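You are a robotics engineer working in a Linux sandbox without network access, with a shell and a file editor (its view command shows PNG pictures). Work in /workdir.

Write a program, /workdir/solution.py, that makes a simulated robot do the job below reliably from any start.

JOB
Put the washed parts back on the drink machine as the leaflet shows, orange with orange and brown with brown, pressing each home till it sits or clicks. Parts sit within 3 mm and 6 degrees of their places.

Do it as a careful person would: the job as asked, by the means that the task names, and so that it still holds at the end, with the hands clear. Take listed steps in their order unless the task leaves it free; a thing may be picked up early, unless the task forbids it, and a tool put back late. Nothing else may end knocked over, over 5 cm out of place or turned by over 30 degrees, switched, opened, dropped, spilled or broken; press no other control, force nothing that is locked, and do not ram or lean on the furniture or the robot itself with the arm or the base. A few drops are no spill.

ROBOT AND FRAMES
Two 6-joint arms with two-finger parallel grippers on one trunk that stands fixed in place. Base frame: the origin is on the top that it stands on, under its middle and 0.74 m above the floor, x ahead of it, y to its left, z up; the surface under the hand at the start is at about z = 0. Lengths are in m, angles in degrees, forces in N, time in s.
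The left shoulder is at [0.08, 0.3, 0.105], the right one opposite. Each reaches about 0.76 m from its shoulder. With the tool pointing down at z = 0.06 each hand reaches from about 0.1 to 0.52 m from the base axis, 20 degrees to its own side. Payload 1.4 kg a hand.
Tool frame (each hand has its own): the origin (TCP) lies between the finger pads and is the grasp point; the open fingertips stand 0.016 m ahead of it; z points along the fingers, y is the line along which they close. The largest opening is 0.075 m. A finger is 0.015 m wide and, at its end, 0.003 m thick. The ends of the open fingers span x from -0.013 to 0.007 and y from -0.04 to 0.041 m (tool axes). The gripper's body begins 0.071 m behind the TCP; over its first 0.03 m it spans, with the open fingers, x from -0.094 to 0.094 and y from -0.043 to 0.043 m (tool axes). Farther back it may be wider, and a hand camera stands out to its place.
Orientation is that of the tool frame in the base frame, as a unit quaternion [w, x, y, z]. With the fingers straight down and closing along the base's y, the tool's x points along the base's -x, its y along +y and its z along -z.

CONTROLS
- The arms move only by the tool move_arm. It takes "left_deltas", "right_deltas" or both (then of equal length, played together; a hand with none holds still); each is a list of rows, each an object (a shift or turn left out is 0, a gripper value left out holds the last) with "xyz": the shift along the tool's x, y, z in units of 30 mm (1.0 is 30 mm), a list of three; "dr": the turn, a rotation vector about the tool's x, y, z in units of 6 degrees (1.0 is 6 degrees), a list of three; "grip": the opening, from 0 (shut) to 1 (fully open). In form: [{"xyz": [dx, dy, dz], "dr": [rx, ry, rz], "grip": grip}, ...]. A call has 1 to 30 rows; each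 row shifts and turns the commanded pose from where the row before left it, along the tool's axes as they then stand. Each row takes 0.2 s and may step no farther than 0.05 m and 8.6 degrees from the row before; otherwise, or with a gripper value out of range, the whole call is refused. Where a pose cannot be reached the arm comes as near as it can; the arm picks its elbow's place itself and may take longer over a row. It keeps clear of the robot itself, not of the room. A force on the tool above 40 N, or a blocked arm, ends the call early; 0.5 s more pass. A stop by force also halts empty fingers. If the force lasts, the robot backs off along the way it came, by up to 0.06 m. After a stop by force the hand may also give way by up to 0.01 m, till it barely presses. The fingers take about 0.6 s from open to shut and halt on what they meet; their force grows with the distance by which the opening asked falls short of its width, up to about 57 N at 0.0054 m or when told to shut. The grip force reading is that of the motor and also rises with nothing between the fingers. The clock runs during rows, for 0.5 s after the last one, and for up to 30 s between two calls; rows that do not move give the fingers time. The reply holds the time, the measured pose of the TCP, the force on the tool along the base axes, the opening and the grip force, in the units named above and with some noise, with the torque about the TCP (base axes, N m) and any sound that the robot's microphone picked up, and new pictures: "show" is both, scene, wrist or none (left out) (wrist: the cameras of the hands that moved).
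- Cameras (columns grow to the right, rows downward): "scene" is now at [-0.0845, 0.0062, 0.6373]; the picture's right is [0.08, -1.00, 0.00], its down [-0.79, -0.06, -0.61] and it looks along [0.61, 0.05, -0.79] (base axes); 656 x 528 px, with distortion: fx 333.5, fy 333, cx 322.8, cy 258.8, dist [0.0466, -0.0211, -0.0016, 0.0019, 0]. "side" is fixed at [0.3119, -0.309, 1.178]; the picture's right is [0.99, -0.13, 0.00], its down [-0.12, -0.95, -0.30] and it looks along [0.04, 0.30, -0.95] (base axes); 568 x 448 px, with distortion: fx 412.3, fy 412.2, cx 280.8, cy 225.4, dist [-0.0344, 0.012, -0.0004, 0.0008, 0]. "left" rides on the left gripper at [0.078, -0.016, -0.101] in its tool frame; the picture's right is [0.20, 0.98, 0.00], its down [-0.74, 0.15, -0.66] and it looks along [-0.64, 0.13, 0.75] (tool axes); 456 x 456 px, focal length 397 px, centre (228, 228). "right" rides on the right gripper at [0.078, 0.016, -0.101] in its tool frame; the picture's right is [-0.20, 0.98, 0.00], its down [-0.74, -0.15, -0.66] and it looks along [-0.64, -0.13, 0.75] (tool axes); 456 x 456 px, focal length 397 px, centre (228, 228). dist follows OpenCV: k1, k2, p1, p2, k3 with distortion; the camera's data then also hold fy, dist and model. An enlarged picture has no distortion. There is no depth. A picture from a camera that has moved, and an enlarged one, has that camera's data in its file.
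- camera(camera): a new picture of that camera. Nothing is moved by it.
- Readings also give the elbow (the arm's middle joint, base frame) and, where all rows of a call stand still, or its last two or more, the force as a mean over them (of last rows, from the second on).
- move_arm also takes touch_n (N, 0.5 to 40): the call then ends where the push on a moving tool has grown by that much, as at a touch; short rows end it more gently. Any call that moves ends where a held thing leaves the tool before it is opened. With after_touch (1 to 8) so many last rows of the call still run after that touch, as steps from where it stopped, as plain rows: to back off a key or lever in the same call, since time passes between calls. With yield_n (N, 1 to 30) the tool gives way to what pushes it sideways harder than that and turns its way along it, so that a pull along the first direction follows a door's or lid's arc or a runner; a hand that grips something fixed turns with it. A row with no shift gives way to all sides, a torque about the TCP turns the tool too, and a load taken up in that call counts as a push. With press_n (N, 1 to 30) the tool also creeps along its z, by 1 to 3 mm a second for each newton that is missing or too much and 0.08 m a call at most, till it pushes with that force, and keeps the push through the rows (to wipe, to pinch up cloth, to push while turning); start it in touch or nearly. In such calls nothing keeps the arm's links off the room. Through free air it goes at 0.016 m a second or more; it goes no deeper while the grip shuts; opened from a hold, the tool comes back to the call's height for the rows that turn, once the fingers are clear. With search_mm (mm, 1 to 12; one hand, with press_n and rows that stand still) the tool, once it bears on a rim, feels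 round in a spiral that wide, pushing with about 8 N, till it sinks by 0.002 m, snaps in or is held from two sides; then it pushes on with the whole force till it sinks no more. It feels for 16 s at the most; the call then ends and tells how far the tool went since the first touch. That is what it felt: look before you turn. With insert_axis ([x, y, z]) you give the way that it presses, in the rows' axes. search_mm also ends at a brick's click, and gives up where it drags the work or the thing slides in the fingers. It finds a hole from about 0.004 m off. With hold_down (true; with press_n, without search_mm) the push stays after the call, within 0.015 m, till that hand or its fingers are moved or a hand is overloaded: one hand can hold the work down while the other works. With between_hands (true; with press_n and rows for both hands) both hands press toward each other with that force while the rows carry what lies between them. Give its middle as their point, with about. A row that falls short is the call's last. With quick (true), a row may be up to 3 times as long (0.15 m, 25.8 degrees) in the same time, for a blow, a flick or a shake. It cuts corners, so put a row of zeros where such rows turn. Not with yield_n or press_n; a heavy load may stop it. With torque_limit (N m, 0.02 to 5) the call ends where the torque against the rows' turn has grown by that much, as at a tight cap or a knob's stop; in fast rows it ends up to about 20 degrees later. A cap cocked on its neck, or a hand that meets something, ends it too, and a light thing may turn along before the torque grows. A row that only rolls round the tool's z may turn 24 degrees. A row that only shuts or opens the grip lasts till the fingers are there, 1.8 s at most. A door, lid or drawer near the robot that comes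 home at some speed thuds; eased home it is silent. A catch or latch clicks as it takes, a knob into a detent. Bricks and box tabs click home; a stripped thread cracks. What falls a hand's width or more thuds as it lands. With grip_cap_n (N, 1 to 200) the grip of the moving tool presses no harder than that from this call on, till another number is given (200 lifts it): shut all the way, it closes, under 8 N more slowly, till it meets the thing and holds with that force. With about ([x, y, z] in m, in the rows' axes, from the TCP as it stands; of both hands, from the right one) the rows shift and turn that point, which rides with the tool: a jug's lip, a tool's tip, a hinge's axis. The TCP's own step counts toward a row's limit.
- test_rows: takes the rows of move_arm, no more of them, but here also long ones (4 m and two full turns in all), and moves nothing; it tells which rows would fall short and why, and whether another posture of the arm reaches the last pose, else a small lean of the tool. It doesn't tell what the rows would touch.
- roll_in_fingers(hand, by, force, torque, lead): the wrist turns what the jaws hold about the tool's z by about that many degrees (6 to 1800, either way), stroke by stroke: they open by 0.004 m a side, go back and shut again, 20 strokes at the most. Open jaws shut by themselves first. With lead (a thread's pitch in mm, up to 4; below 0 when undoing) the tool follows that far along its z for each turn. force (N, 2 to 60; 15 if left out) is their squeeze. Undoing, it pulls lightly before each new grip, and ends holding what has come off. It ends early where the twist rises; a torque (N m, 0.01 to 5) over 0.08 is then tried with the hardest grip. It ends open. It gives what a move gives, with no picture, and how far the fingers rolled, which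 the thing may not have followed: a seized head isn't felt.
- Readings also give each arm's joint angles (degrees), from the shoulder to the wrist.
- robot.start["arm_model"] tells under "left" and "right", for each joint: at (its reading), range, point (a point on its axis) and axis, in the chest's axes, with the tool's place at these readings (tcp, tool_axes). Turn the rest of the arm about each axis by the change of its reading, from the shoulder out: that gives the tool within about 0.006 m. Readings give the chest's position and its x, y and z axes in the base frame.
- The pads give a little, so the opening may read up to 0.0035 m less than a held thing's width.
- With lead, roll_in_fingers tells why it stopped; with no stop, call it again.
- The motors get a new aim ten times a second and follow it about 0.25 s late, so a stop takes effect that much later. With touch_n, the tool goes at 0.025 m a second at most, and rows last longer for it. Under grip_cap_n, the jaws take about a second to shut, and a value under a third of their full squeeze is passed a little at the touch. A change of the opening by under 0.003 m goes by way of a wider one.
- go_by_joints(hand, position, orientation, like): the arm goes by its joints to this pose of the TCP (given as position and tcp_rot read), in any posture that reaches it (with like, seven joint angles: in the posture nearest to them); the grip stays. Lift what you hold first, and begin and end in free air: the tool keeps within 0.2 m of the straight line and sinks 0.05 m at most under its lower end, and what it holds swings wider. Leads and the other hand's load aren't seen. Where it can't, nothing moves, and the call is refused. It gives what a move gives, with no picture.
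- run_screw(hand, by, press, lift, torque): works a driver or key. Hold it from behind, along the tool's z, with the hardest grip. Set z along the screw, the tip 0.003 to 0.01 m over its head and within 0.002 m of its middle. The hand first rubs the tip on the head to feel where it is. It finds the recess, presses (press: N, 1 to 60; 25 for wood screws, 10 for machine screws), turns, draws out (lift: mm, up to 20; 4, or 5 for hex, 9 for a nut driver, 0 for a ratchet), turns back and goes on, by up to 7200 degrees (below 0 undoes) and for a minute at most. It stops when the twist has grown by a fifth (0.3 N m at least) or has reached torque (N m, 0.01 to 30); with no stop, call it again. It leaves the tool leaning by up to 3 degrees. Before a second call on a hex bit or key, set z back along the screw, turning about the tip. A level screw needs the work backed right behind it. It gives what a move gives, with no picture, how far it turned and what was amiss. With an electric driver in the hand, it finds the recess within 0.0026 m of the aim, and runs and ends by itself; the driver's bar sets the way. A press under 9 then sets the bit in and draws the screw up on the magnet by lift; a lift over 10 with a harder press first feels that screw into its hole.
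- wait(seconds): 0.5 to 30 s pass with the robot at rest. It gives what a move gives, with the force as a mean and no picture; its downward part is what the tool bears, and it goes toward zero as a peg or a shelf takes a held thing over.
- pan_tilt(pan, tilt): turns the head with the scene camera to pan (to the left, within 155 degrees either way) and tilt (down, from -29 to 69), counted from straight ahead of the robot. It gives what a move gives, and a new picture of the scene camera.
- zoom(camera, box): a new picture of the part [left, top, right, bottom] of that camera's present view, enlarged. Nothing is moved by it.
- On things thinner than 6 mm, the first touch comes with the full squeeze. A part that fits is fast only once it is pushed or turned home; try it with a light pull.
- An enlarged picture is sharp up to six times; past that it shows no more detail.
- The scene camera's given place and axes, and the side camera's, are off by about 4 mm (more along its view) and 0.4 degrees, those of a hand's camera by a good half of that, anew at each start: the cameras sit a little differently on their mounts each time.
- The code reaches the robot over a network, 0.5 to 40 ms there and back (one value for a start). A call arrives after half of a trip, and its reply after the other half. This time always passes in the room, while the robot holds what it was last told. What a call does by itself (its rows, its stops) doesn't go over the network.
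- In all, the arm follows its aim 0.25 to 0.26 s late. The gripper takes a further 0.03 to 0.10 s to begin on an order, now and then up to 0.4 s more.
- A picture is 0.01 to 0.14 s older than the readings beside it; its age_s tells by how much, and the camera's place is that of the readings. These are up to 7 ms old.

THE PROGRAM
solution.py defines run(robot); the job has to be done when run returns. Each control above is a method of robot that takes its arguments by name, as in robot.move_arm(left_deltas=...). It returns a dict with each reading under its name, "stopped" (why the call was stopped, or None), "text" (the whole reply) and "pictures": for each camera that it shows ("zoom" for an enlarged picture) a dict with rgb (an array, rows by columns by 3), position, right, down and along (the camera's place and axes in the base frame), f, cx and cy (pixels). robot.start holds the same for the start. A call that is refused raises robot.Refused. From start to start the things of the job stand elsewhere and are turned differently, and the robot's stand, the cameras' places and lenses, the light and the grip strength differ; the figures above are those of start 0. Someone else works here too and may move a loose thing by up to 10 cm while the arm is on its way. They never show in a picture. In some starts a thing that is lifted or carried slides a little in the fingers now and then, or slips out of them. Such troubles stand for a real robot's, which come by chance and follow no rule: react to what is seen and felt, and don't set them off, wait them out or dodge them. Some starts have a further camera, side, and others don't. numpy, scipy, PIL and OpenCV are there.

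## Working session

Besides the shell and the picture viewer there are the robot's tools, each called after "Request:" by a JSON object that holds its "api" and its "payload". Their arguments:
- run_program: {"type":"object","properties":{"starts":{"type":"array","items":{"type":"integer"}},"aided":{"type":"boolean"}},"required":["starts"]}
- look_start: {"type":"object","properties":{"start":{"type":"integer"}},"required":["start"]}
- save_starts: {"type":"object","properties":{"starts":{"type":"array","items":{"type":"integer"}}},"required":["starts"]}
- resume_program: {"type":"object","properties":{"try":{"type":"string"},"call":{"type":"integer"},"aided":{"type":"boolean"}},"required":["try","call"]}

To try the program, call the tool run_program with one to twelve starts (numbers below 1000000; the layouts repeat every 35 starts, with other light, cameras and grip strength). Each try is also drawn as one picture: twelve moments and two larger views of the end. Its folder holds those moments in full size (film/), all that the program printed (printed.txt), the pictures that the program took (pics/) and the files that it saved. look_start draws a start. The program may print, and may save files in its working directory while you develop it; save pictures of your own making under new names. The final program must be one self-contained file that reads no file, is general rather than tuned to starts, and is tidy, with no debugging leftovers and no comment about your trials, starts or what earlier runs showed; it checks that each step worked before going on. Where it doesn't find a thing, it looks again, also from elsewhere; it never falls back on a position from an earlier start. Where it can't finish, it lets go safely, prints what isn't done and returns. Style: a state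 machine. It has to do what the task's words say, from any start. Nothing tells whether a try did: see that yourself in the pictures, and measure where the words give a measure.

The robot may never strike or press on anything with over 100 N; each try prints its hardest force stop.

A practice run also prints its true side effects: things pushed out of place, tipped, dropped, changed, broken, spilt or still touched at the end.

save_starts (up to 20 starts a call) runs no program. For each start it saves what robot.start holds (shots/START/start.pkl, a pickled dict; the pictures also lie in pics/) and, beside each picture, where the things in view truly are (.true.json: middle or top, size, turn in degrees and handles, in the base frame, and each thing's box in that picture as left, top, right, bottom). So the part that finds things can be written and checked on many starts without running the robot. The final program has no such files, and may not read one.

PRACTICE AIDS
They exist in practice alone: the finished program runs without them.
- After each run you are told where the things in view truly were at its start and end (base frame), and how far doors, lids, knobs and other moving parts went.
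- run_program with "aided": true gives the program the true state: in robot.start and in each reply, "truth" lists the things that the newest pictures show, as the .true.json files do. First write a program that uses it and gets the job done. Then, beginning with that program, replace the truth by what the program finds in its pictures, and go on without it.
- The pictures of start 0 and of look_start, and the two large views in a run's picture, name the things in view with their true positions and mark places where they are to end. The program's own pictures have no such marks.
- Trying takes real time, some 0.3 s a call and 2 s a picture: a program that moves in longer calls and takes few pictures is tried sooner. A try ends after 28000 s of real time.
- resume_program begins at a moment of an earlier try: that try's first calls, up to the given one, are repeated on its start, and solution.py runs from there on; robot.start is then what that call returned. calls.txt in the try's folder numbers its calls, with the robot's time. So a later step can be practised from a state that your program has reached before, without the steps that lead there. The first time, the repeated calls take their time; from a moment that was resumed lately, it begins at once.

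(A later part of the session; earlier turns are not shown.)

```bash
cd /workdir && cat dev/hook.py dev/t.sh; cat build.py; ls runs | tail -12
```

```text
# ===================== development harness (not part of the final file) =====================
import pickle, time as _time, traceback, base64, zlib, os
np.set_printoptions(precision=2, suppress=True, linewidth=200)
U6 = np.array([1e3] * 3 + [1 / DEG] * 3)
_LOG = open('log.txt', 'w'); _CALLS = []; _TRUTH = []; _N = [0]; _SNAPS = {}; _T0 = _time.time(); _PICS = [True]; TAG = ['']
def say(*a):
    print('[%d %.0fs]' % (_N[0], _time.time() - _T0), *a, file=_LOG, flush=True)
def six(T): return difference(np.eye(4), T) * U6
class Proxy:
    def __init__(s, robot): s._r = robot; s.start = robot.start; s.Refused = robot.Refused; _CALLS.append(('start', {}, s._strip(robot.start))); s._truth(robot.start); 'SNAP' in globals() and s._fake()
    def _fake(s): s.start = {**s.start, 'pictures': {h: dict(right=[1, 0, 0], down=[0, 1, 0], along=[0, 0, 1], position=[0, 0, 0]) for h in ('left', 'right')}}
    def _strip(s, r): return {**r, 'pictures': {c: {k: v for k, v in p.items() if k != 'rgb'} for c, p in r.get('pictures', {}).items()}}
    def _truth(s, r):
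        t = r.get('truth')
        if t: _TRUTH.append((_N[0], t['things'] if isinstance(t, dict) else t))
    def __getattr__(s, name):
        def f(**kw):
            r = getattr(s._r, name)(**kw); _N[0] += 1; _CALLS.append((name, kw, s._strip(r))); s._truth(r); _CALLS[-1][2]['n'] = _N[0]
            for c, pic in r.get('pictures', {}).items(): cv2.imwrite('p%03d%s.png' % (_N[0], c), np.asarray(pic['rgb'])[..., ::-1])
            h = 'left' if 'left_deltas' in kw else 'right' if 'right_deltas' in kw else kw.get('hand')
            if h:
                known = ('time', 'left_', 'right_', 'chest', 'head', 'left joints', 'right joints')
                extra = [l for l in r['text'].split('\n') if l and not l.startswith(known)]
                say('   .', h[0], len(kw.get(h + '_deltas', [])), {k: v for k, v in kw.items() if 'deltas' not in k} or '', 't', r['time'], 'F', r[h + '_force'], 'w %.1f/%.0f' % (r[h + '_width'] * 1e3, r[h + '_finger_force']), *extra)
            return r
        return f
def overlay(view, sets, k=1):
    im = np.clip(255 * (view.rgb / 255) ** 0.75, 0, 255).astype(np.uint8)
    if k != 1: im = cv2.resize(im, None, fx=k, fy=k, interpolation=cv2.INTER_CUBIC)
    im = np.ascontiguousarray(im)
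    for e in sets:
        if e.view is view:
            for (u, v), s in zip((view.pixels(e.local()) + .5) * k - .5, e.agreement()):
                cv2.circle(im, (int(u * 8), int(v * 8)), 7, (0, 255, 0) if s > .4 else (255, 0, 255), -1, cv2.LINE_AA, 3)
    return im
def draw(sets, tag=''):
    views = list({id(e.view): e.view for e in sets}.values())
    ims = []
    for v in views:
        im = overlay(v, sets, 640 / v.size[1]); ims.append(im[::-1, ::-1] if v.size[0] == v.size[1] else im)
    if ims: cv2.imwrite('v%03d%s.jpg' % (_N[0], tag), np.hstack(ims)[..., ::-1], [cv2.IMWRITE_JPEG_QUALITY, 88])
def per_body(sets):
    d = {}
    for e in sets: d.setdefault(getattr(e.body, 'title', e.body.name).replace('left ', 'L').replace('right ', 'R'), []).append(e.agreement())
    return ' '.join('%s:%.2f/%d' % (k, np.concatenate(v).mean(), sum(map(len, v))) for k, v in d.items())
def frames_of(b): return [b.machine, b.head, *b.mats.values(), *b.parts, *(f for a in b.arms.values() for f in (a.hand, a.eye))]
def plain(o): return {k: v for k, v in vars(o).items() if isinstance(v, (np.ndarray, int, float, str, bool, type(None))) and k not in ('parent', 'held')}
def vplain(v): return None if v is None else plain(v) | {'rgb': None}
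def vmake(d, parent):
    if d is None: return None
    v = View.__new__(View); vars(v).update(d); v.parent = parent; return v
JOB = [None]
def snapshot(b, key=None, **more):
    F = frames_of(b); j = JOB[0]
    job = j and dict(v=plain(j), todo=[b.parts.index(p) for p in j.todo], arm=j.arm and j.arm.side, grasp=j.grasp and replace(j.grasp, arm=j.grasp.arm.side).__dict__)
    _SNAPS[key or _N[0]] = pickle.dumps(dict(frames=[(plain(f), F.index(f.parent) if f.parent in F else None) for f in F], bench=plain(b), ov=vplain(b.overview), job=job,
        arms={s: (plain(a), plain(a.offsets) | {'inverse': None, 'known': None}, F.index(a.held) if a.held else None, vplain(a.view)) for s, a in b.arms.items()}, more=more))
def restore(b, blob, note=True, j=None):
    d = pickle.loads(blob); F = frames_of(b)
    for f, (v, p) in zip(F, d['frames']): vars(f).update({k: x for k, x in v.items() if k != 'home' or 'NEWHOME' not in globals()}); f.parent = None if p is None else F[p]
    vars(b).update(d['bench']); b.overview = vmake(d['ov'], b.head)
    for s, (v, o, h, w) in d['arms'].items(): a = b.arms[s]; vars(a).update(v); vars(a.offsets).update(o); a.view = vmake(w, a.eye); a.hand.shape = hand_shape(a.eye.local); a.offsets.solve(); a.held = None if h is None else F[h]; a.span = a.held.kind.width if a.held and not a.span else a.span; a.note(b.robot.start) if note else (a.reckon(), [setattr(f, 'local', shift(y=k * a.width / 2)) for k, f in zip(SIDES, a.fingers)])
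    if j:
        s = d['job']; vars(j).update(s['v']); j.todo = [b.parts[i] for i in s['todo']]; j.arm = s['arm'] and b.arms[s['arm']]; j.grasp = s['grasp'] and Grasp(**{**s['grasp'], 'arm': b.arms[s['grasp']['arm']]})
    return d['more']
def true_error(b, p, since=0):
    ts = [t for n, ts in _TRUTH[-4:] if n >= since for t in ts if t['name'].endswith(p.name) and 'centre' in t and (p.name != 'canister' or 'lid' not in t['name'])]
    if not ts: return ''
    o = np.array([.289, .040 if b.machine.world[1, 3] > -.01 else -.06, 0]); e = carry(inverse(b.machine.world), p.middle)
    t = min(ts[::-1], key=lambda t: round(np.linalg.norm(t['centre'] - o - e), 2)); c = (t['centre'] - o) / MM
    return 'TRUE off %s yaw %s tilt %s ERR %s' % ((c - carry(p.home, p.shape.middle) / MM).round(), t.get('yaw'), t.get('tilt'), (e / MM - c).round(1))
def where(b, p): return (difference(b.machine.world @ p.home, p.world) * U6).round(1)
_look = Bench.look
def look(b, arm, subject=None, watcher=None, *a, **k):
    h0 = arm.hand.world; s0 = None if subject is None else subject.local; t = _time.time(); n0 = _N[0] + 1; snapshot(b, ('pre', n0), side=arm.side, subject=subject and b.parts.index(subject), helped=bool(watcher)); r = _look(b, arm, subject, watcher, *a, **k)
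    snapshot(b, ('look', n0), side=arm.side, subject=subject and b.parts.index(subject), eyes=[v.world for v in {id(e.view): e.view for e in b.seen}.values()], tag=TAG[0])
    w = where(b, subject) if subject else None
    say('  look', arm.name[0] + ('+' if watcher else ''), r if not isinstance(r, float) else round(r, 2), 'hand', (difference(h0, arm.hand.world) * U6).round(1),
        *(('subj %.2f' % b.sights[subject], (difference(s0, subject.local) * U6).round(1)) if subject else ()), *(('AT', w) if subject and abs(w[:3]).max() < 160 else ()), '%.1fs' % (_time.time() - t), subject and true_error(b, subject, n0) or '', *(['GONE', g] if (g := [p.title for p in b.missing(b.parts) if p is not subject]) else []), '\n        ', 'delta', ((arm.q - arm.read) / DEG).round(2), per_body(b.seen))
    if _PICS[0]: draw(b.seen)
    return r
Bench.look = look
def truth_of(p):
    ts = [t for n, ts in _TRUTH[-1:] for t in ts if t['name'].endswith(p.name) and 'centre' in t and (p.name != 'canister' or 'lid' not in t['name'])]
    return [t for t in ts if len(ts) == 1 or all(np.linalg.norm(o.middle - t['centre']) > .02 for o in JOB[0].bench.parts if o.kind is p.kind and o is not p)]
_shifted = Bench.shifted
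def shifted(b, part):
    w0 = part.world; k0 = b.sights[part]; r = _shifted(b, part)
    if r: say('  shifted', part.title, '%.2f' % k0, (difference(w0, part.world) * U6).round(1))
    return r
Bench.shifted = shifted
def logged(name):
    f = getattr(Search, name)
    def g(s, *a):
        t = _time.time(); b, part = s.bench, s.part; snapshot(b, (name, _N[0] + 1), subject=b.parts.index(part), pixels=a[2:]); r = f(s, *a); x = s.best
        say('  ' + name, part.title, 'best %.2f w %.2f' % (x.rating, x.weight), (carry(x.place, part.shape.middle) / MM).round(), 'up', x.place[2, :3].round(2), '%.1fs' % (_time.time() - t), *([np.round(a[2]).tolist()] if a[2:] else []))
        return r
    setattr(Search, name, g)
for _name in ('nearby', 'among'): logged(_name)
_settle = Search.settle
def settle(s, enough):
    r = _settle(s, enough); part = s.part
    if r: say('  search', part.title, r, (difference(s.start, part.world) * U6).round(1), 'NOW', (part.middle / MM).round(), true_error(s.bench, part))
    return r
Search.settle = settle
_stock = Bench.take_stock
def take_stock(b, priors):
    first = bool(priors); m0 = [m.local for m in b.mats.values()]; _stock(b, priors)
    say('  stock', [(difference(a, m.local) * U6).round(1)[[0, 1, 5]] for a, m in zip(m0, b.mats.values())], ['%.2f' % b.sights[f] for f in (b.machine, *b.mats.values())], per_body(b.seen))
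    if not first and _TRUTH and JOB[0]:
        p = JOB[0].part; n = _N[0] + 1; b.robot.camera(camera='scene'); ts = truth_of(p)
        for t in ts[:1]: enlarged(b.robot, 'scene', b.overview, np.array(t['centre']), p.size + 140)
        snapshot(b, ('case', n), subject=b.parts.index(p), truth=ts); say('  CASE', n, p.title, [(t['centre'], t.get('yaw'), t.get('tilt')) for t in ts])
Bench.take_stock = take_stock
_call = Arm.call; _DROPPED = set(); _RNG = np.random.default_rng(); _WHEN = {}
def call(a, rows):
    p = a.held
    if 'DROPS' in globals() and p is not None and p.parent is a.hand and p not in _DROPPED:
        when = _WHEN.setdefault(p, _RNG.choice(['lift', 'carry', 'no'], p=[.35 * DROPS, .65 * DROPS, 1 - DROPS]))
        if when == TAG[0] and len(rows) > (4, 9)[when == 'carry']:
            _DROPPED.add(p); k = int(_RNG.integers(1, len(rows) - 3)); rows = [dict(r) for r in rows[:k + 3]]; rows[k]['grip'] = min((a.width + 16) / 75, 1)
            a.note(a.robot.move_arm(**{a.name + '_deltas': rows})); a.note(a.robot.move_arm(**{a.name + '_deltas': [{}, {}]})); a.shut = False; a.span = -9
            say('INJECT', when, k, (p.middle / MM).round()); a.command = a.chain.tool(a.read); raise Trouble('it slipped out of the fingers')
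    return _call(a, rows)
Arm.call = call
_route = Room.route
def route(s, *a, **k):
    t = _time.time(); r = _route(s, *a, **k)
    if _time.time() - t > 1.5: say('  route', len(r), '%.1fs' % (_time.time() - t))
    return r
Room.route = route
_after = Job.after
def after(j, s, t): say('TROUBLE', repr(t), [f.name for f in traceback.extract_tb(t.__traceback__) if f.name != 'g'][1:]); dump(); return None if globals().get('STRICT') else _after(j, s, t)
Job.after = after
_pb = Job.put_back
def put_back(j):
    r = _pb(j)
    if 'SKIP' not in globals() or not j.todo: return r
    gone = [j.todo.pop(0)]
    for p in list(j.todo):
        if any(p.goes_on(g) for g in gone): gone.append(p); j.todo.remove(p)
    say('SKIPPED', [p.title for p in gone]); j.failures = Counter(); j.gate = j.misses = 0; return j.plan if j.todo else j.finish
Job.put_back = put_back
def wrap_states():
    import functools
    def wrap(name, f):
        @functools.wraps(f)
        def g(j, *a):
            JOB[0] = j; TAG[0] = name; snapshot(j.bench, _N[0] or 'zero', state=name) if _N[0] not in _SNAPS else 0
            say('==', name, j.part.title if j.todo else '', *a, *(('grasp', j.grasp.arm.name, '%.1f' % j.grasp.strain, six(j.grasp.grip).round(), j.grasp.width, j.grasp.spot is not None and six(j.grasp.spot).round(), j.grasp.handed) if name == 'pick' else ()))
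            if name == 'plan': dump()
            return f(j, *a)
        return g
    for name in STATES:
        if hasattr(Job, name): setattr(Job, name, wrap(name, getattr(Job, name)))
STATES = 'rise survey calibrate plan pick lift set_down carry align enter press release shove check finish search recover put_back regrip review'.split()
def dump(): pickle.dump(dict(calls=_CALLS, snaps=_SNAPS), open('calls.pkl', 'wb'))
def run(robot):
    try:
        wrap_states(); j = JOB[0] = Job(Proxy(robot)); state = None
        if 'SNAP' in globals(): more = restore(j.bench, SNAP, j=j); state = getattr(j, globals().get('STATE') or more['state'])
        if 'ONLY' in globals(): j.todo = [p for p in j.todo if p.name in ONLY or p.title in ONLY]
        if 'test' in globals(): test(j)
        else: j.run(state)
    except Exception: say(traceback.format_exc()); print(traceback.format_exc()[-300:])
    finally: dump(); say('END')
t() { ./lg $1 | awk -F'[][ ]' -v a=$2 -v b=$3 '$2>=a && $2<=b' | grep -vE "route|'orientation'" | sed -e 's/^\[\([0-9]*\) [0-9]*s\]/\1/' -e 's/ hand \[[^]]*\]//' -e 's/subj \([0-9.]*\) \[[^]]*\] AT/s\1/' -e 's/ [0-9.]*s TRUE off/ T/' -e 's/ look//' -e 's/ yaw \([-0-9]*\)\.0 tilt / \1,/' -e "s/Trouble//" -e "s/'//g" | cut -c1-${4:-150}; }
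u() { t $1 $2 $3 ${4:-170} | grep -vE "stock|CASE|== recover|== search|== plan|best" ; }
"""build.py [final] [test.py] [RUN_DIR:CALL]  -> solution.py"""
import sys, glob, pickle, base64, zlib
args = sys.argv[1:]
text = '\n\n'.join(open(f).read().strip('\n') + '\n' for f in sorted(glob.glob('/workdir/src/*.py')))
if 'final' not in args:
    text += open('/workdir/dev/hook.py').read()
    for a in args:
        if ':' in a:
            d, n = a.split(':'); snaps = pickle.load(open(glob.glob('/workdir/runs/%s*/calls.pkl' % d)[0], 'rb'))['snaps']
            text += '\nSNAP = zlib.decompress(base64.b64decode(%r)); _N[0] = %d\n' % (base64.b64encode(zlib.compress(snaps[int(n)])), int(n))
        elif '=' in a: text += '\n' + a + '\n'
        else: text += '\n' + open(a).read()
open('/workdir/solution.py', 'w').write(text)
compile(text, 'solution.py', 'exec'); print(text.count('\n'), 'lines')
026_start16
026_start17
026_start18
026_start19
027_start35
027_start41
027_start43
027_start45
027_start48
027_start49
027_start51
027_start54
```

```bash
cd /workdir && . dev/t.sh; u 027_start41 0 110 | cut -c1-190
```

```text
0 == rise pan
4 == survey pan
8 == calibrate pan
11 l 0.68
13 l 0.71
16 r 0.68
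18 r 0.72
18 == pick pan grasp left 3.5 [-46 -55 22 116 116 -21] 2.4 False False
20 l 0.62 subj 0.65 [-0.1 0.1 0 0 0 -0.5] T [264 256 0] -91,0 ERR [-0.3 0.2 -0.3] 
23 l 0.65 subj 0.60 [-0.7 0 0 0 0 0.1] T [263 256 0] -91,0 ERR [0 0.2 -0.3] 
23 == lift pan
25 l 0.65 subj 0.65 [0 -0.1 -0.5 -0.2 0.3 0.1] T [258 257 23] -91,2 ERR [-0.3 -0.2 -0.5] 
25 == carry pan
27 r 0.67
32 l+ 0.63 s0.46 [-124.2 6.4 -0.2 0.9 0.3 -0.3] T [-124 7 0] -90,1 ERR [-0.3 -0.7 -0.5] 
32 == align pan
37 l+ 0.64 s0.49 [-109.6 0 2.9 -0.2 0.4 0 ] T [-110 0 3] -90,0 ERR [0.3 0 -0.4] 
37 == enter pan
41 l+ 0.64 s0.50 [-100.9 -0.4 3.2 0.1 -0.2 0 ] T [-101 0 3] -90,1 ERR [-0.1 -0.4 -0.1] 
41 == press pan
47 l+ 0.68 s0.49 [-45.1 -0.6 0.4 -0.1 -0.2 0.1] T [-45 0 0] -90,0 ERR [-0.3 -0.6 0.1] 
47 == release pan
49 == shove pan
53 l+ 0.68 s0.65 [-45.1 -0.1 0.1 0 -0.3 0.3] T [-45 0 0] -90,0 ERR [-0.3 -0.1 -0.2] 
61 == check pan
64 l+ 0.73 s0.78 [-1.3 -0.5 0.6 0 0 0.2] T [0 0 0] -90,0 ERR [-1.4 -0.5 0.3] 
64 == pick grille grasp right 10.0 [-25 0 24 0 165 0] 2.8 [101 119 0 0 0 93] False
66 r 0.54 subj 0.46 [1.3 2.3 0 0 0 -0.1] T [281 -320 -10] -94,0 ERR [1.8 1.3 -0.7] 
68 TROUBLE (the fingers did not close on it) [pick]
82 search grille True [-314.1 300.7 34.2 174.1 3.8 30.2] NOW [268 43 32] TRUE off [283 -317 -10] -94,0 ERR [-291.8 315.8 13.3]
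82 TROUBLE (no grip reaches it) [plan]
94 search grille True [-10.7 10.9 3.1 0 0 0 ] NOW [280 54 32] TRUE off [283 -317 -10] -94,0 ERR [-279.7 326.6 13.4]
94 TROUBLE (no grip reaches it) [plan]
106 search grille True [-0.5 0.5 0.1 0 0 0 ] NOW [280 55 32] TRUE off [283 -317 -10] -94,0 ERR [-279.5 327 13.4]
106 TROUBLE (no grip reaches it) [plan]
```

```bash
cd /workdir && grep -nE '^\[(6[4-9]|7[0-9]|8[0-2]) ' runs/027_start41/log.txt | cut -c1-260; ls runs/027_start41 | head -60 | tr '\n' ' '
```

```text
74:[64 157s]   look l+ 0.73 hand [-0.8  0.8  1.1  0.  -0.2  0. ] subj 0.78 [-1.3 -0.5  0.6 -0.   0.   0.2] AT [-1.3 -0.5  0.6 -0.   0.   0.2] 6.8s TRUE off [0. 0. 0.] yaw -90.0 tilt 0 ERR [-1.4 -0.5  0.3] 
76:[64 158s] == plan grille
77:[64 162s] == pick grille grasp right 10.0 [-25.   0.  24.   0. 165.   0.] 2.8 [101. 119.   0.   0.   0.  93.] False
78:[65 166s]    . r 25  t 118.4 F [-5.6, -0.2, -0.7] w 14.8/0
79:[66 168s]   look r 0.54 hand [-1.  -2.4  0.8  0.1 -0.3  0.1] subj 0.46 [ 1.3  2.3  0.   0.  -0.  -0.1] 1.8s TRUE off [ 281. -320.  -10.] yaw -94.0 tilt 0 ERR [ 1.8  1.3 -0.7] 
81:[67 169s]    . r 7  t 120.8 F [5.9, 0.8, 7.5] w 14.8/0
82:[68 170s]    . r 2  t 122.0 F [5.6, 0.9, 6.5] w 0.0/40
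83:[68 170s] TROUBLE Trouble('the fingers did not close on it') ['pick']
84:[69 171s] == recover grille
85:[70 172s]    . r 0 {'hand': 'right', 'position': [0.5365999545430095, -0.2736000748937742, 0.04890008768238413], 'orientation': [0.1569931519986881, 0.0414833155545139, 0.9867231049341728, -0.0031303266901415382], 'like': [3.2, 40.9, 0.0, 65.9, 55.2, 92.1, 
86:[71 173s]    . r 6  t 125.8 F [-3.5, -0.8, -4.1] w 0.0/40
87:[71 173s] == search grille
88:[71 175s]   route 4 1.8s
89:[72 176s]    . l 0 {'hand': 'left', 'position': [0.19680015597315795, 0.05870005459375067, 0.045700008499408085], 'orientation': [0.36374586303484197, 0.289434721451143, 0.8853902511222198, -0.0007696500956227586], 'like': [76.5, -10.5, 0.0, 138.0, 26.6, 12
90:[73 178s]    . l 26  t 133.1 F [0.1, -0.7, -0.7] w 0.0/36
91:[74 181s]    . r 22  t 138.6 F [0.2, 2.4, -1.0] w 0.0/40
92:[77 184s]   stock [array([ 0.1, -0. , -0.2]), array([ 0. , -0.2, -0.1])] ['0.81', '0.75', '0.67'] machine:0.81/1140 mat:0.72/880 pan:0.58/324 grille:0.38/309 Lfunnel:0.93/92 Ltrap:0.67/116 Rtrap:0.71/108 Lcanister:0.74/410 Rcanister:0.65/343 Lauger:0.67/92 
93:[79 186s]   CASE 78 grille [([0.56, -0.277, 0.019], -94.0, 0)]
94:[80 194s]   nearby grille best 0.36 w 2.56 [ 560. -271.   18.] up [-0. -0.  1.] 7.9s
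95:[82 223s]   among grille best 0.73 w 3.14 [275.  44.  20.] up [ 0.34  0.06 -0.94] 27.1s [[291.0, 301.0], [577.0, 386.0], [502.0, 312.0], [245.0, 223.0], [591.0, 321.0], [406.0, 224.0], [408.0, 220.0], [305.0, 295.0]]
96:[82 223s]   search grille True [-314.1  300.7   34.2  174.1    3.8   30.2] NOW [268.  43.  32.] TRUE off [ 283. -317.  -10.] yaw -94.0 tilt 0 ERR [-291.8  315.8   13.3]
97:[82 223s] == plan grille
98:[82 223s] TROUBLE Trouble('no grip reaches it') ['plan']
calls.pkl calls.txt film film.png log.txt p005scene.png p006zoom.png p007zoom.png p008zoom.png p009left.png p011left.png p013left.png p014right.png p016right.png p018right.png p020left.png p023left.png p025left.png p027right.png p030left.png p031zoom.png p032zoom.png p035left.png p036zoom.png p037zoom.png p039left.png p040zoom.png p041zoom.png p045left.png p046zoom.png p047zoom.png p051left.png p052zoom.png p053zoom.png p062left.png p063zoom.png p064zoom.png p066right.png p075zoom.png p076zoom.png p077zoom.png p078scene.png p079zoom.png p080zoom.png p081scene.png p082zoom.png p089zoom.png p090zoom.png p091zoom.png p092scene.png p093zoom.png p094zoom.png p101zoom.png p102zoom.png p103zoom.png p104scene.png p105zoom.png p106zoom.png p113zoom.png p114zoom.png 
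```

```bash
cd /workdir && cat src/40_vision.py src/50_kinematics.py
```

```text
# --------------------------------------------------------------------------
# Vision: fitting the edges of the shapes to those in the pictures
# --------------------------------------------------------------------------

def camera_pose(picture):
    axes = np.array([picture["right"], picture["down"], picture["along"]], float).T
    return pose(Rotation.from_matrix(axes).as_matrix(), picture["position"])


class View(Frame):
    """A picture freed of distortion, taken by a camera that rides on a frame."""

    def __init__(self, picture, parent):
        super().__init__(None, parent)
        self.focal = np.array([picture["f"], picture.get("fy", picture["f"])], float)
        self.centre = np.array([picture["cx"], picture["cy"]], float)
        self.rgb = np.asarray(picture["rgb"], np.float32)
        self.size = np.array(self.rgb.shape[1::-1])
        if "dist" in picture:
            lens = np.diag([*self.focal, 1.0])
            lens[:2, 2] = self.centre
            maps = cv2.initUndistortRectifyMap(lens, np.asarray(picture["dist"], float), None, lens,
                                               tuple(map(int, self.size)), cv2.CV_32FC1)
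            self.rgb = cv2.remap(self.rgb, *maps, cv2.INTER_LINEAR, borderMode=cv2.BORDER_REPLICATE)
        self.slopes, self.free = {}, None

    def pixels(self, local):
        return local[..., :2] / np.maximum(local[..., 2:], 1e-3) * self.focal + self.centre - 0.5

    def project(self, points):
        return self.pixels(carry(inverse(self.world), points))

    def rays(self, pixels):
        flat = (pixels + 0.5 - self.centre) / self.focal
        return unit(np.c_[flat, np.ones(len(flat))]) @ self.world[:3, :3].T

    def shows(self, pixels, border=3):
        return ((pixels >= border) & (pixels <= self.size - 1 - border)).all(-1)

    def within(self, bodies):
        """Those of some bodies that may be in the picture."""
        local = carry_each(inverse(self.world) @ np.array([body.world for body in bodies]),
                           np.array([body.shape.bounds for body in bodies]))
        scaled = local[..., :2] * self.focal + local[..., 2:] * self.centre
        beyond = np.dstack([scaled < 0, scaled > local[..., 2:] * self.size]).all(1).any(1)
        return [body for body, out in zip(bodies, beyond) if not out]

    def slope(self, blur):
        """Colour gradients across and down the picture, relative to the brightness there."""
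        if blur not in self.slopes:
            smooth = cv2.GaussianBlur(self.rgb, (0, 0), blur)
            level = cv2.GaussianBlur(self.rgb.mean(2), (0, 0), 2 * blur + 3)[..., None] + 25
            parts = [cv2.Sobel(smooth, cv2.CV_32F, dx, 1 - dx) for dx in (1, 0)]
            self.slopes[blur] = np.dstack(parts) * np.float32(np.hypot(blur, 1.0) * 2.5 / 8) / level
            if self.free is not None:
                self.slopes[blur][self.free < 1.5 + 1.3 * blur] = 0
        return self.slopes[blur]

    def overlook(self, bodies):
        """From now on, take no notice of the edges of some known bodies."""
        free = np.ones(self.rgb.shape[:2], np.uint8)
        for edges in edge_sets([self], bodies, bodies, 1):
            free[tuple(self.pixels(edges.local()).round().astype(int).T[::-1])] = 0
        self.slopes, self.free = {}, cv2.distanceTransform(free, cv2.DIST_L2, 3)


def enlarged(robot, camera, whole, point, span):
    """A sharper picture of so many mm round a point, out of a camera's whole view."""
    factor = np.linalg.norm(point - whole.world[:3, 3]) * whole.size[1] / whole.focal[1] / (span * MM)
    half = whole.size / np.clip(factor, 1.01, 6) / 2
    middle = np.clip(whole.project(point), half, whole.size - half)
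    reply = robot.zoom(camera=camera, box=[float(v) for v in (*middle - half, *middle + half)])
    return View(reply["pictures"]["zoom"], whole.parent)


class Edges:
    """Points on the edges of a body that a view should show, and the colour step at each."""

    def __init__(self, view, body, scene, gap=5.0):
        self.view, self.body = view, body
        to_view = inverse(view.world) @ body.world
        points, ways = body.shape.edges(inverse(to_view)[:3, 3])
        local = carry(to_view, points)
        pixels = view.pixels(local)
        step = view.pixels(carry(to_view, points + ways * EDGE_STEP)) - pixels
        length = np.minimum(np.linalg.norm(step, axis=1), gap)
        due = np.diff(np.floor(np.cumsum(length) / gap), prepend=0) > 0
        index = np.flatnonzero(due & view.shows(pixels) & (local[:, 2] > 0.03))
        across = unit(step[index])[:, ::-1] * [1, -1]
        eye = view.world[:3, 3]
        sides = np.vstack([pixels[index] + across * offset for offset in (0, -0.9, 0.9)])
        depth, normal, colour = (a.reshape(3, len(index), *a.shape[1:])
                                 for a in trace(scene, eye, view.rays(sides)))
        distance = np.linalg.norm(local[index], axis=1)
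        clear = (depth[0] > distance - 0.7 * MM) & (depth[1:].min(0) > distance - 6 * MM)
        real = ((abs(depth[1] - depth[2]) > 3 * MM) | ((normal[1] * normal[2]).sum(1) < 0.85)
                | (colour[1] != colour[2]).any(1))
        tone = colour * (0.62 + 0.38 * np.clip(normal[..., 2:], -0.3, 1))
        rise = (tone[2] - tone[1]) / ((tone[2] + tone[1]).mean(1, keepdims=True) / 2 + 25)
        known = (colour[1:, :, 0] >= 0).all(0)
        signed = known & (np.linalg.norm(rise, axis=1) > 0.3)
        keep = clear & real
        self.index = index[keep]
        self.points, self.across, self.signed = points[self.index], across[keep], signed[keep]
        self.sways = body.shape.sways[:, None] * ways[self.index, None] * (abs(ways[self.index, None, :1]) > 0.99)
        tint = unit(np.where(signed[:, None], rise, 1.0))[keep]
        along = self.across[:, ::-1] * [-1, 1]
        self.probes = np.stack([(way[:, :, None] * tint[:, None]).reshape(-1, 6)
                                for way in (self.across, along)], -1).astype(np.float32)
        self.metres = distance[keep] / view.focal[0]

    def __len__(self):
        return len(self.points)

    def local(self):
        return carry(inverse(self.view.world) @ self.body.world, self.points)

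    def contrast(self, slopes):
        """How well gradients (for each point, sway and trial) agree with the expected edges."""
        both = slopes.reshape(len(self), -1, 6) @ self.probes
        rise = both[..., 0]
        rise = np.maximum(rise, -rise * np.where(self.signed, 0.2, 1.0).astype(np.float32)[:, None])
        return np.maximum(rise - 0.7 * abs(both[..., 1]), 0).reshape(*self.sways.shape[:2], -1).max(1)

    def match(self, reach):
        """The likeliest edge within reach of each point: its pixel and its strength."""
        blur = 1.0 if reach < 6 else 1.6
        offsets = np.arange(-np.ceil(reach) - 1, np.ceil(reach) + 1.1, 0.5 if reach < 6 else 1.0)
        pixels = self.view.pixels(self.local())
        swayed = self.view.project(carry(self.body.world, self.points[:, None] + self.sways))
        grid = (swayed[:, :, None] + offsets[:, None] * self.across[:, None, None]).astype(np.float32)
        rise = self.contrast(cv2.remap(self.view.slope(blur), grid.reshape(len(self), -1, 2), None, cv2.INTER_LINEAR))
        before, middle, after = rise[:, :-2], rise[:, 1:-1], rise[:, 2:]
        merit = strength(middle) * ((middle >= before) & (middle > after))
        best = (merit * np.exp(-(offsets[1:-1] / reach) ** 2 * 1.5)).argmax(1)
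        rows = np.arange(len(self))
        before, middle, after = before[rows, best], middle[rows, best], after[rows, best]
        fine = np.clip((before - after) / (2 * np.minimum(before + after - 2 * middle, -1e-6)), -0.5, 0.5)
        offset = offsets[1:-1][best] + fine * (offsets[1] - offsets[0])
        return pixels + offset[:, None] * self.across, merit[rows, best]

    def misses(self, targets):
        return ((targets - self.view.pixels(self.local())) * self.across).sum(1)

    def jacobian(self, frame):
        """How each point moves across its edge as a frame moves along its own axes."""
        sign = self.body.rides_on(frame) - self.view.rides_on(frame)
        if not sign:
            return np.zeros((len(self), 6))
        local = self.local()
        scaled = self.across * self.view.focal / local[:, 2:]
        push = np.c_[scaled, -(scaled * local[:, :2]).sum(1) / local[:, 2]]
        to_frame = inverse(frame.world) @ self.view.world
        push = push @ to_frame[:3, :3].T
        return sign * np.c_[push, np.cross(carry(to_frame, local), push)]

    def agreement(self):
        """Per point, from 0 to 1: is there an edge just where it is expected?"""
        targets, merit = self.match(2.5)
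        return merit * np.exp(-0.5 * (self.misses(targets) / np.hypot(0.9, 0.4 * MM / self.metres)) ** 2)


def strength(rise):
    return rise * rise / (rise * rise + 0.01)


def edge_sets(views, bodies, scene, gap=5.0):
    sets = []
    for view in views:
        shown = view.within(scene)
        sets += [Edges(view, body, shown, gap) for body in bodies if body in shown]
    return [edges for edges in sets if len(edges) > 2]


def agreement(sets):
    """The share of expected edges that are there; a few points count for less."""
    return float(sum(edges.agreement().sum() for edges in sets) / (sum(map(len, sets)) + 8))


def refine(sets, priors, reaches):
    """Move the frames in priors {frame: (expected pose, covariance)} till the edges lie on the pictures' own.

    Returns the covariance that remains for each frame."""
    frames = list(priors)
    stiffness = np.linalg.inv(block_diag(*(priors[frame][1] for frame in frames)))
    for reach in reaches:
        matches = [edges.match(reach) for edges in sets]
        for _ in range(2):
            normal = stiffness.copy()
            pull = stiffness @ np.concatenate([difference(frame.local, priors[frame][0]) for frame in frames])
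            for edges, (targets, merit) in zip(sets, matches):
                miss = edges.misses(targets)
                noise = np.hypot(0.6, 0.25 * MM / edges.metres)
                weight = merit / (1 + (miss / np.maximum(noise, reach / 3)) ** 2) ** 2 / noise ** 2 / 3
                jacobian = np.hstack([edges.jacobian(frame) for frame in frames])
                normal += jacobian.T @ (jacobian * weight[:, None])
                pull += jacobian.T @ (weight * miss)
            for frame, step in zip(frames, np.linalg.solve(normal, pull).reshape(-1, 6)):
                frame.local = frame.local @ motion(step)
    left = np.linalg.inv(normal)
    return {frame: left[6 * i:6 * i + 6, 6 * i:6 * i + 6] for i, frame in enumerate(frames)}


def lattice(x=None, y=None, z=None, roll=None, pitch=None, yaw=None):
    """All motions on a grid: a (limit, step) for each shift (mm) and turn (degrees) that varies."""
    axes = [np.arange(-int(r[0] / r[1]), int(r[0] / r[1]) + 1) * r[1] if r else [0.0]
            for r in (x, y, z, roll, pitch, yaw)]
    twists = np.stack(np.meshgrid(*axes, indexing="ij"), -1)
    moves = np.tile(np.eye(4), (*twists.shape[:-1], 1, 1))
    turned = Rotation.from_rotvec(twists[..., 3:].reshape(-1, 3) * DEG).as_matrix()
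    moves[..., :3, :3] = turned.reshape(*twists.shape[:-1], 3, 3)
    moves[..., :3, 3] = twists[..., :3] * MM
    return moves


def sweep(sets, frame, grid, blur, count):
    """The best few poses of a frame, out of a grid of motions, that meet more edges than their neighbours."""
    trials = grid.reshape(-1, 4, 4)
    total = np.zeros(len(trials))
    for edges in sets:
        view = edges.view
        if edges.body.rides_on(frame) == view.rides_on(frame):
            continue
        moves = trials if edges.body.rides_on(frame) else np.linalg.inv(trials)
        moves = (inverse(view.world) @ frame.world @ moves @ inverse(frame.world) @ edges.body.world)
        points = (edges.points[:, None] + edges.sways).reshape(-1, 3)
        points = np.c_[points, np.ones(len(points))].astype(np.float32)
        slopes = view.slope(blur).reshape(-1, 6)
        for first in range(0, len(trials), 1000):
            some = moves[first:first + 1000, :3].astype(np.float32)
            pixels = view.pixels((points @ some.reshape(-1, 4).T).reshape(len(edges), -1, len(some), 3))
            cells = np.clip(pixels + 0.5, 0, view.size - 1).astype(np.int32)
            merit = strength(edges.contrast(slopes[cells[..., 1] * view.size[0] + cells[..., 0]]) / 2)
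            total[first:first + 1000] += np.where(view.shows(pixels[:, 0], 0), merit, 0.15).sum(0)
    peaks = np.flatnonzero(total == maximum_filter(total.reshape(grid.shape[:-2]), 3).ravel())
    return [{frame: frame.local @ trials[peak]} for peak in peaks[np.argsort(-total[peaks])[:count]]]


def poses_of(frames):
    return {frame: frame.local for frame in frames}


def assume(poses):
    for frame, local in poses.items():
        frame.local = local


def settle_on(views, bodies, scene, priors, starts, gap=7.0):
    """Refine from each of some starts {frame: pose}, and keep the outcome that agrees best.

    Returns how well it agrees, and the covariances that remain."""
    before, outcomes = poses_of(priors), []
    for start in starts:
        assume({**before, **start})
        sets = edge_sets(views, bodies, scene, gap)
        left = refine(sets, priors, (9, 7, 5, 3))
        outcomes.append((agreement(sets), left, poses_of(priors)))
    score, left, best = max(outcomes, key=lambda outcome: outcome[0])
    assume(best)
    return score, left


def likeness(view, body, scene):
    """How much of a body's outline is filled with its own colours, in the light that its surroundings show."""
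    corners = view.project(carry(body.world, body.shape.bounds))
    pixels = np.array(list(product(*np.linspace(corners.min(0) - 8, corners.max(0) + 8, 36).T)))
    pixels = pixels[view.shows(pixels)]
    (depth, _, colour), alone = (trace(bodies, view.world[:3, 3], view.rays(pixels)) for bodies in (scene, [body]))
    known = colour[:, 0] >= 0
    own, around = known & (alone[0] == depth), known & (alone[0] > depth)
    if own.sum() < 8 or around.sum() < 8:
        return 0.0
    column, row = pixels.round().astype(int).T
    cast = np.log((view.rgb[row, column] + 15) / (colour + 15))
    cast = cast[own] - np.median(cast[around], axis=0)
    shiny = (colour[own] == STEEL).all(1)
    return float(np.mean((np.ptp(cast, axis=1) < 0.4) & (shiny | (abs(cast.mean(1) + 0.15) < 0.75))))


def painted(view, bodies):
    """A coarse picture of some bodies: their colours, and where they are."""
    columns, rows = np.meshgrid(*(np.arange(1, size, 3) for size in view.size))
    depth, _, colour = trace(bodies, view.world[:3, 3], view.rays(np.c_[columns.ravel(), rows.ravel()]))
    picture = np.c_[colour, depth < FAR].reshape(*rows.shape, 4).astype(np.float32)
    return cv2.resize(picture, tuple(map(int, view.size)), interpolation=cv2.INTER_NEAREST)


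def covered(view, bodies, border):
    return maximum_filter(painted(view, bodies)[..., 3], 2 * border + 1).astype(np.uint8)


def shades(rgb):
    return np.log(cv2.GaussianBlur(rgb.astype(np.float32), (0, 0), 1) + 15)
# --------------------------------------------------------------------------
# Kinematics of an arm, and the room that it takes
# --------------------------------------------------------------------------

UPPER_ARM, FOREARM, FOREARM_DROP, WRIST = 264.0, 245.0, 60.0, 74.1
TOOL = shift(44.0, 0, 166.3)
JOINTS = [0, 1, 3, 4, 5, 6]


def turns(axis, angles):
    """Poses that turn about one axis (0, 1 or 2) by each of the angles."""
    result = np.tile(np.eye(4), (*np.shape(angles), 1, 1))
    i, j = (axis + 1) % 3, (axis + 2) % 3
    result[..., i, i] = result[..., j, j] = np.cos(angles)
    result[..., j, i], result[..., i, j] = np.sin(angles), -np.sin(angles)
    return result


class Chain:
    """Joint angles (rad) to poses and back, for one set or many at a time."""

    def __init__(self, start, name, side):
        model = start["arm_model"][name]
        points = np.array(model["point"]) + start["chest position"]
        self.side = side
        self.base = pose(None, [*points[0, :2], points[1, 2]])
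        self.shoulder = np.linalg.norm(points[1, :2] - points[0, :2])
        self.limits = np.array(model["range"])[JOINTS].T * DEG

    def links(self, q):
        """The frames just past each joint, and the tool's."""
        q = np.moveaxis(q, -1, 0)
        frames = [self.base @ turns(2, -self.side * q[0])]
        for offset, axis, angle in ((shift(self.shoulder / MM), 1, q[1]), (shift(z=UPPER_ARM), 1, q[2]),
                                    (shift(-FOREARM_DROP, 0, FOREARM), 1, q[3]),
                                    (shift(z=WRIST), 0, self.side * (np.pi / 2 - q[4])),
                                    (np.eye(4), 2, -self.side * q[5])):
            frames.append(frames[-1] @ offset @ turns(axis, angle))
        return frames + [frames[-1] @ TOOL]

    def tool(self, q):
        return self.links(q)[-1]

    def screws(self, frames):
        """The motion of all that lies past each joint as it turns, in the base's axes."""
        return np.stack([sign * adjoint(frame)[..., 3 + axis] for frame, axis, sign
                         in zip(frames, (2, 1, 1, 1, 0, 2), (-self.side, 1, 1, 1, -self.side, -self.side))], -1)

    def jacobian(self, q):
        """The tool's motion, in its own axes, for each joint's."""
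        frames = self.links(q)
        return adjoint(inverse(frames[-1])) @ self.screws(frames)

    def joints(self, tool):
        """The angles for a pose of the tool; not a number where it is too far."""
        wrist = inverse(self.base) @ tool @ inverse(TOOL)
        azimuth = np.arctan2(wrist[..., 1, 3], wrist[..., 0, 3])
        wrist = turns(2, -azimuth) @ wrist
        pitch = np.arctan2(wrist[..., 0, 2], wrist[..., 2, 2]) % (2 * np.pi)
        out = (wrist[..., 0, 3] - self.shoulder) / MM - WRIST * np.sin(pitch)
        up = wrist[..., 2, 3] / MM - WRIST * np.cos(pitch)
        lower = np.hypot(FOREARM, FOREARM_DROP)
        with np.errstate(invalid="ignore"):
            bend = np.arccos((out ** 2 + up ** 2 - UPPER_ARM ** 2 - lower ** 2) / (2 * UPPER_ARM * lower))
        shoulder = np.arctan2(out, up) - np.arctan2(lower * np.sin(bend), UPPER_ARM + lower * np.cos(bend))
        elbow = bend + np.arctan2(FOREARM_DROP, FOREARM)
        return np.stack([-self.side * azimuth, shoulder, elbow, pitch - shoulder - elbow,
                         np.pi / 2 + self.side * np.arcsin(np.clip(wrist[..., 1, 2], -1, 1)),
                         -self.side * np.arctan2(wrist[..., 1, 0], wrist[..., 1, 1])], -1)

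    def leeway(self, q):
        """Degrees left before a joint's end, the stretched elbow or the wrist's dead point."""
        low, high = self.limits + np.array([[0, 0, 30, 0, 15, 0], [0, 0, -15, 0, -15, 0]]) * DEG
        return np.nan_to_num(np.minimum(q - low, high - q).min(-1) / DEG, nan=-90.0)


def beads(a, b, count):
    """Spheres (x, y, z, radius) in a row, from mm to m."""
    return np.linspace(a, b, count) * MM


def finger_beads(s, opening):
    rows = []
    for x, y, count in (((-12, -31, -68), (0, 0.3, 2.7), 5), ((-12, -31, -68), (3, 7, 25), 6),
                        ((6, 6, 7), (0, 0.3, 2.7), 5), ((6, 6, 7), (3, 7, 25), 6), ((-3, -12, -30), (3, 7, 25), 4)):
        path = np.c_[x, y, (16, -13, -57), np.zeros(3)]
        rows += [beads(path[0], path[1], count), beads(path[1], path[2], count + 1)[1:]]
    rows += [beads((-82, y, -65, 7), (1, y, -65, 7), 7) for y in (6, 19)]
    return (np.vstack(rows) + [0, opening / 2, 0, 0]) * [1, s, 1, 1]


def hand_beads(mount, opening):
    camera = (*carry(mount, [0, 0, -11 * MM]) / MM, 19)
    palm = [(-82, -32), (-82, 32), (-4, 32), (-4, -32)]
    return np.vstack([*(finger_beads(s, opening) for s in SIDES),
                      *(beads((*a, -84, 13), (*b, -84, 13), 6)[1:] for a, b in zip(palm, palm[1:] + palm[:1])),
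                      beads((-44, 0, -110, 30), (-44, 0, -180, 30), 4), beads((-80, 0, -108, 20), camera, 2),
                      beads((-15, 0, -128, 7), (*camera[:3], 7), 9)])


LINK_BEADS = {1: beads((0, 0, 0, 45), (0, 0, UPPER_ARM, 42), 8),
              2: np.vstack([beads((-45, 0, 40, 42), (-FOREARM_DROP, 0, FOREARM, 40), 7)]),
              3: np.vstack([beads((-55, 0, 0, 40), (-55, 0, WRIST, 42), 3)])}


def place_beads(frames, spheres):
    centres = carry_each(frames, spheres[:, :3])
    return np.concatenate([centres, np.broadcast_to(spheres[:, 3:], (*centres.shape[:-1], 1))], -1)


def clearance(spheres, bodies, enough=36 * MM):
    """The least gap (m) between each set of spheres and the bodies, up to what is enough."""
    flat = spheres.reshape(-1, 4)
    gaps = np.full(len(flat), enough)
    reach = flat[:, 3:] + enough + max((body.berth for body in bodies), default=0)
    low, high = (flat[:, :3] - reach).min(0, initial=FAR), (flat[:, :3] + reach).max(0, initial=-FAR)
    for body in bodies:
        place, shape = body.world, body.shape
        if (abs(carry(place, shape.middle) - (low + high) / 2)
                > (abs(place[:3, :3]) @ (shape.high - shape.low) + high - low) / 2).any():
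            continue
        local = carry(inverse(place), flat[:, :3])
        radii = flat[:, 3] + body.berth
        near = np.flatnonzero(np.maximum(shape.low - local, local - shape.high).max(1) - radii < gaps)
        if len(near):
            gaps[near] = np.minimum(gaps[near], shape.distance(local[near]) - radii[near])
    return gaps.reshape(spheres.shape[:-1]).min(-1)
```

View /workdir/runs/027_start41/v066.jpg

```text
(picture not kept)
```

```bash
cd /workdir && cat dev/replay.py; cat dev/sub.py; cat dev/stat.py
```

```text
"""offline access to a run's snapshots: j=job_at('016',60)"""
import os
exec(open('/workdir/dev/sim.py').read())
_cwd=os.getcwd();os.makedirs('/tmp/w',exist_ok=True);os.chdir('/tmp/w');exec(open('/workdir/dev/hook.py').read());os.chdir(_cwd)
_LOG=sys.stdout;_PICS[0]=False
_RUNS={}
def run_data(run):
    if run not in _RUNS:
        d=glob.glob('/workdir/runs/%s*'%run)[0];_RUNS[run]=d,pickle.load(open(d+'/calls.pkl','rb'))
    return _RUNS[run]
def pic_at(run,n):
    d,D=run_data(run);r=next(c[2] for c in D['calls'] if c[2].get('n')==n);(cam,p),=r['pictures'].items()
    return {**r,'pictures':{cam:{**p,'rgb':cv2.imread('%s/p%03d%s.png'%(d,n,cam))[...,::-1]}}}
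class Tape:
    def __init__(s,run,n): s.run,s.n=run,n;s.start={**pickle.load(open('/workdir/shots/0/start.pkl','rb'))}
    def camera(s,**k): s.n+=1;return pic_at(s.run,s.n-1)
    zoom=pan_tilt=camera
def job_at(run,key):
    d,D=run_data(run);n=key if isinstance(key,int) else key[1];j=Job(Tape(run,n));JOB[0]=j;j.more=restore(j.bench,D['snaps'][key],False,j);_N[0]=n;return j
def sub(p, *pairs):
    p='/workdir/'+p;s=open(p).read()
    for a,b in pairs:
        assert s.count(a)==1,(p,a,s.count(a))
        s=s.replace(a,b)
    open(p,'w').write(s)
def between(p,a,b,new):
    p='/workdir/'+p;s=open(p).read();i=s.index(a);j=s.index(b,i) if b else len(s);open(p,'w').write(s[:i]+new+s[j:])
"""per part: time, aligns, enters, wiggles, troubles, sounds"""
import sys,re,glob
for run in sys.argv[1:]:
  for d in sorted(glob.glob('/workdir/runs/%s*/log.txt'%run)):
    out=[];cur=None;t=0
    for l in open(d):
        m=re.search(r' t ([0-9.]+) F',l)
        if m: t=float(m[1])
        m=re.match(r'\[(\d+) \d+s\] == (\w+) ((?:left |right )?\w*)',l)
        if m and m[3]:
            if not cur or cur['p']!=m[3]: cur=dict(p=m[3],t0=t,s='',n=m[1]);out.append(cur)
            cur['s']+={'survey':'','rise':'','calibrate':'','plan':'','pick':'P','set_down':'D','carry':'c','align':'a','enter':'e','press':'p','release':'r','shove':'S','check':'','search':'?','recover':'','put_back':'B','lift':''}.get(m[2],m[2][0].upper())
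        if not cur: continue
        cur['t']=t
        if re.search(r'\. [lr] 24 ',l) and cur['s'][-1:]=='e': cur['s']+='~'
        m=re.search(r'heard: ([a-z, ]+)',l)
        if m: cur['s']+=''.join({'snap':'*','pop':'<pop>','thud':'<thud>'}.get(x.split()[0],'<%s>'%x) for x in m[1].split(', '))
        if 'INJECT' in l: cur['s']+='!'
        if ' shifted ' in l: cur['s']+='^'
        if 'TROUBLE' in l: cur['s']+='[%s]'%('DROP' if 'left the tool' in l or 'slipped' in l else 'force' if 'force' in l or 'block' in l else 'x')
    print(d.split('/')[-2],'%ds'%t,' | '.join('%s@%s %s'%(c['p'].replace('left ','L').replace('right ','R')[:4],c['n'],re.sub(r'(.{46}).{3,}(.{14})$',r'\1..\2',c['s'].replace('Pcaep','='))) for c in out))
```

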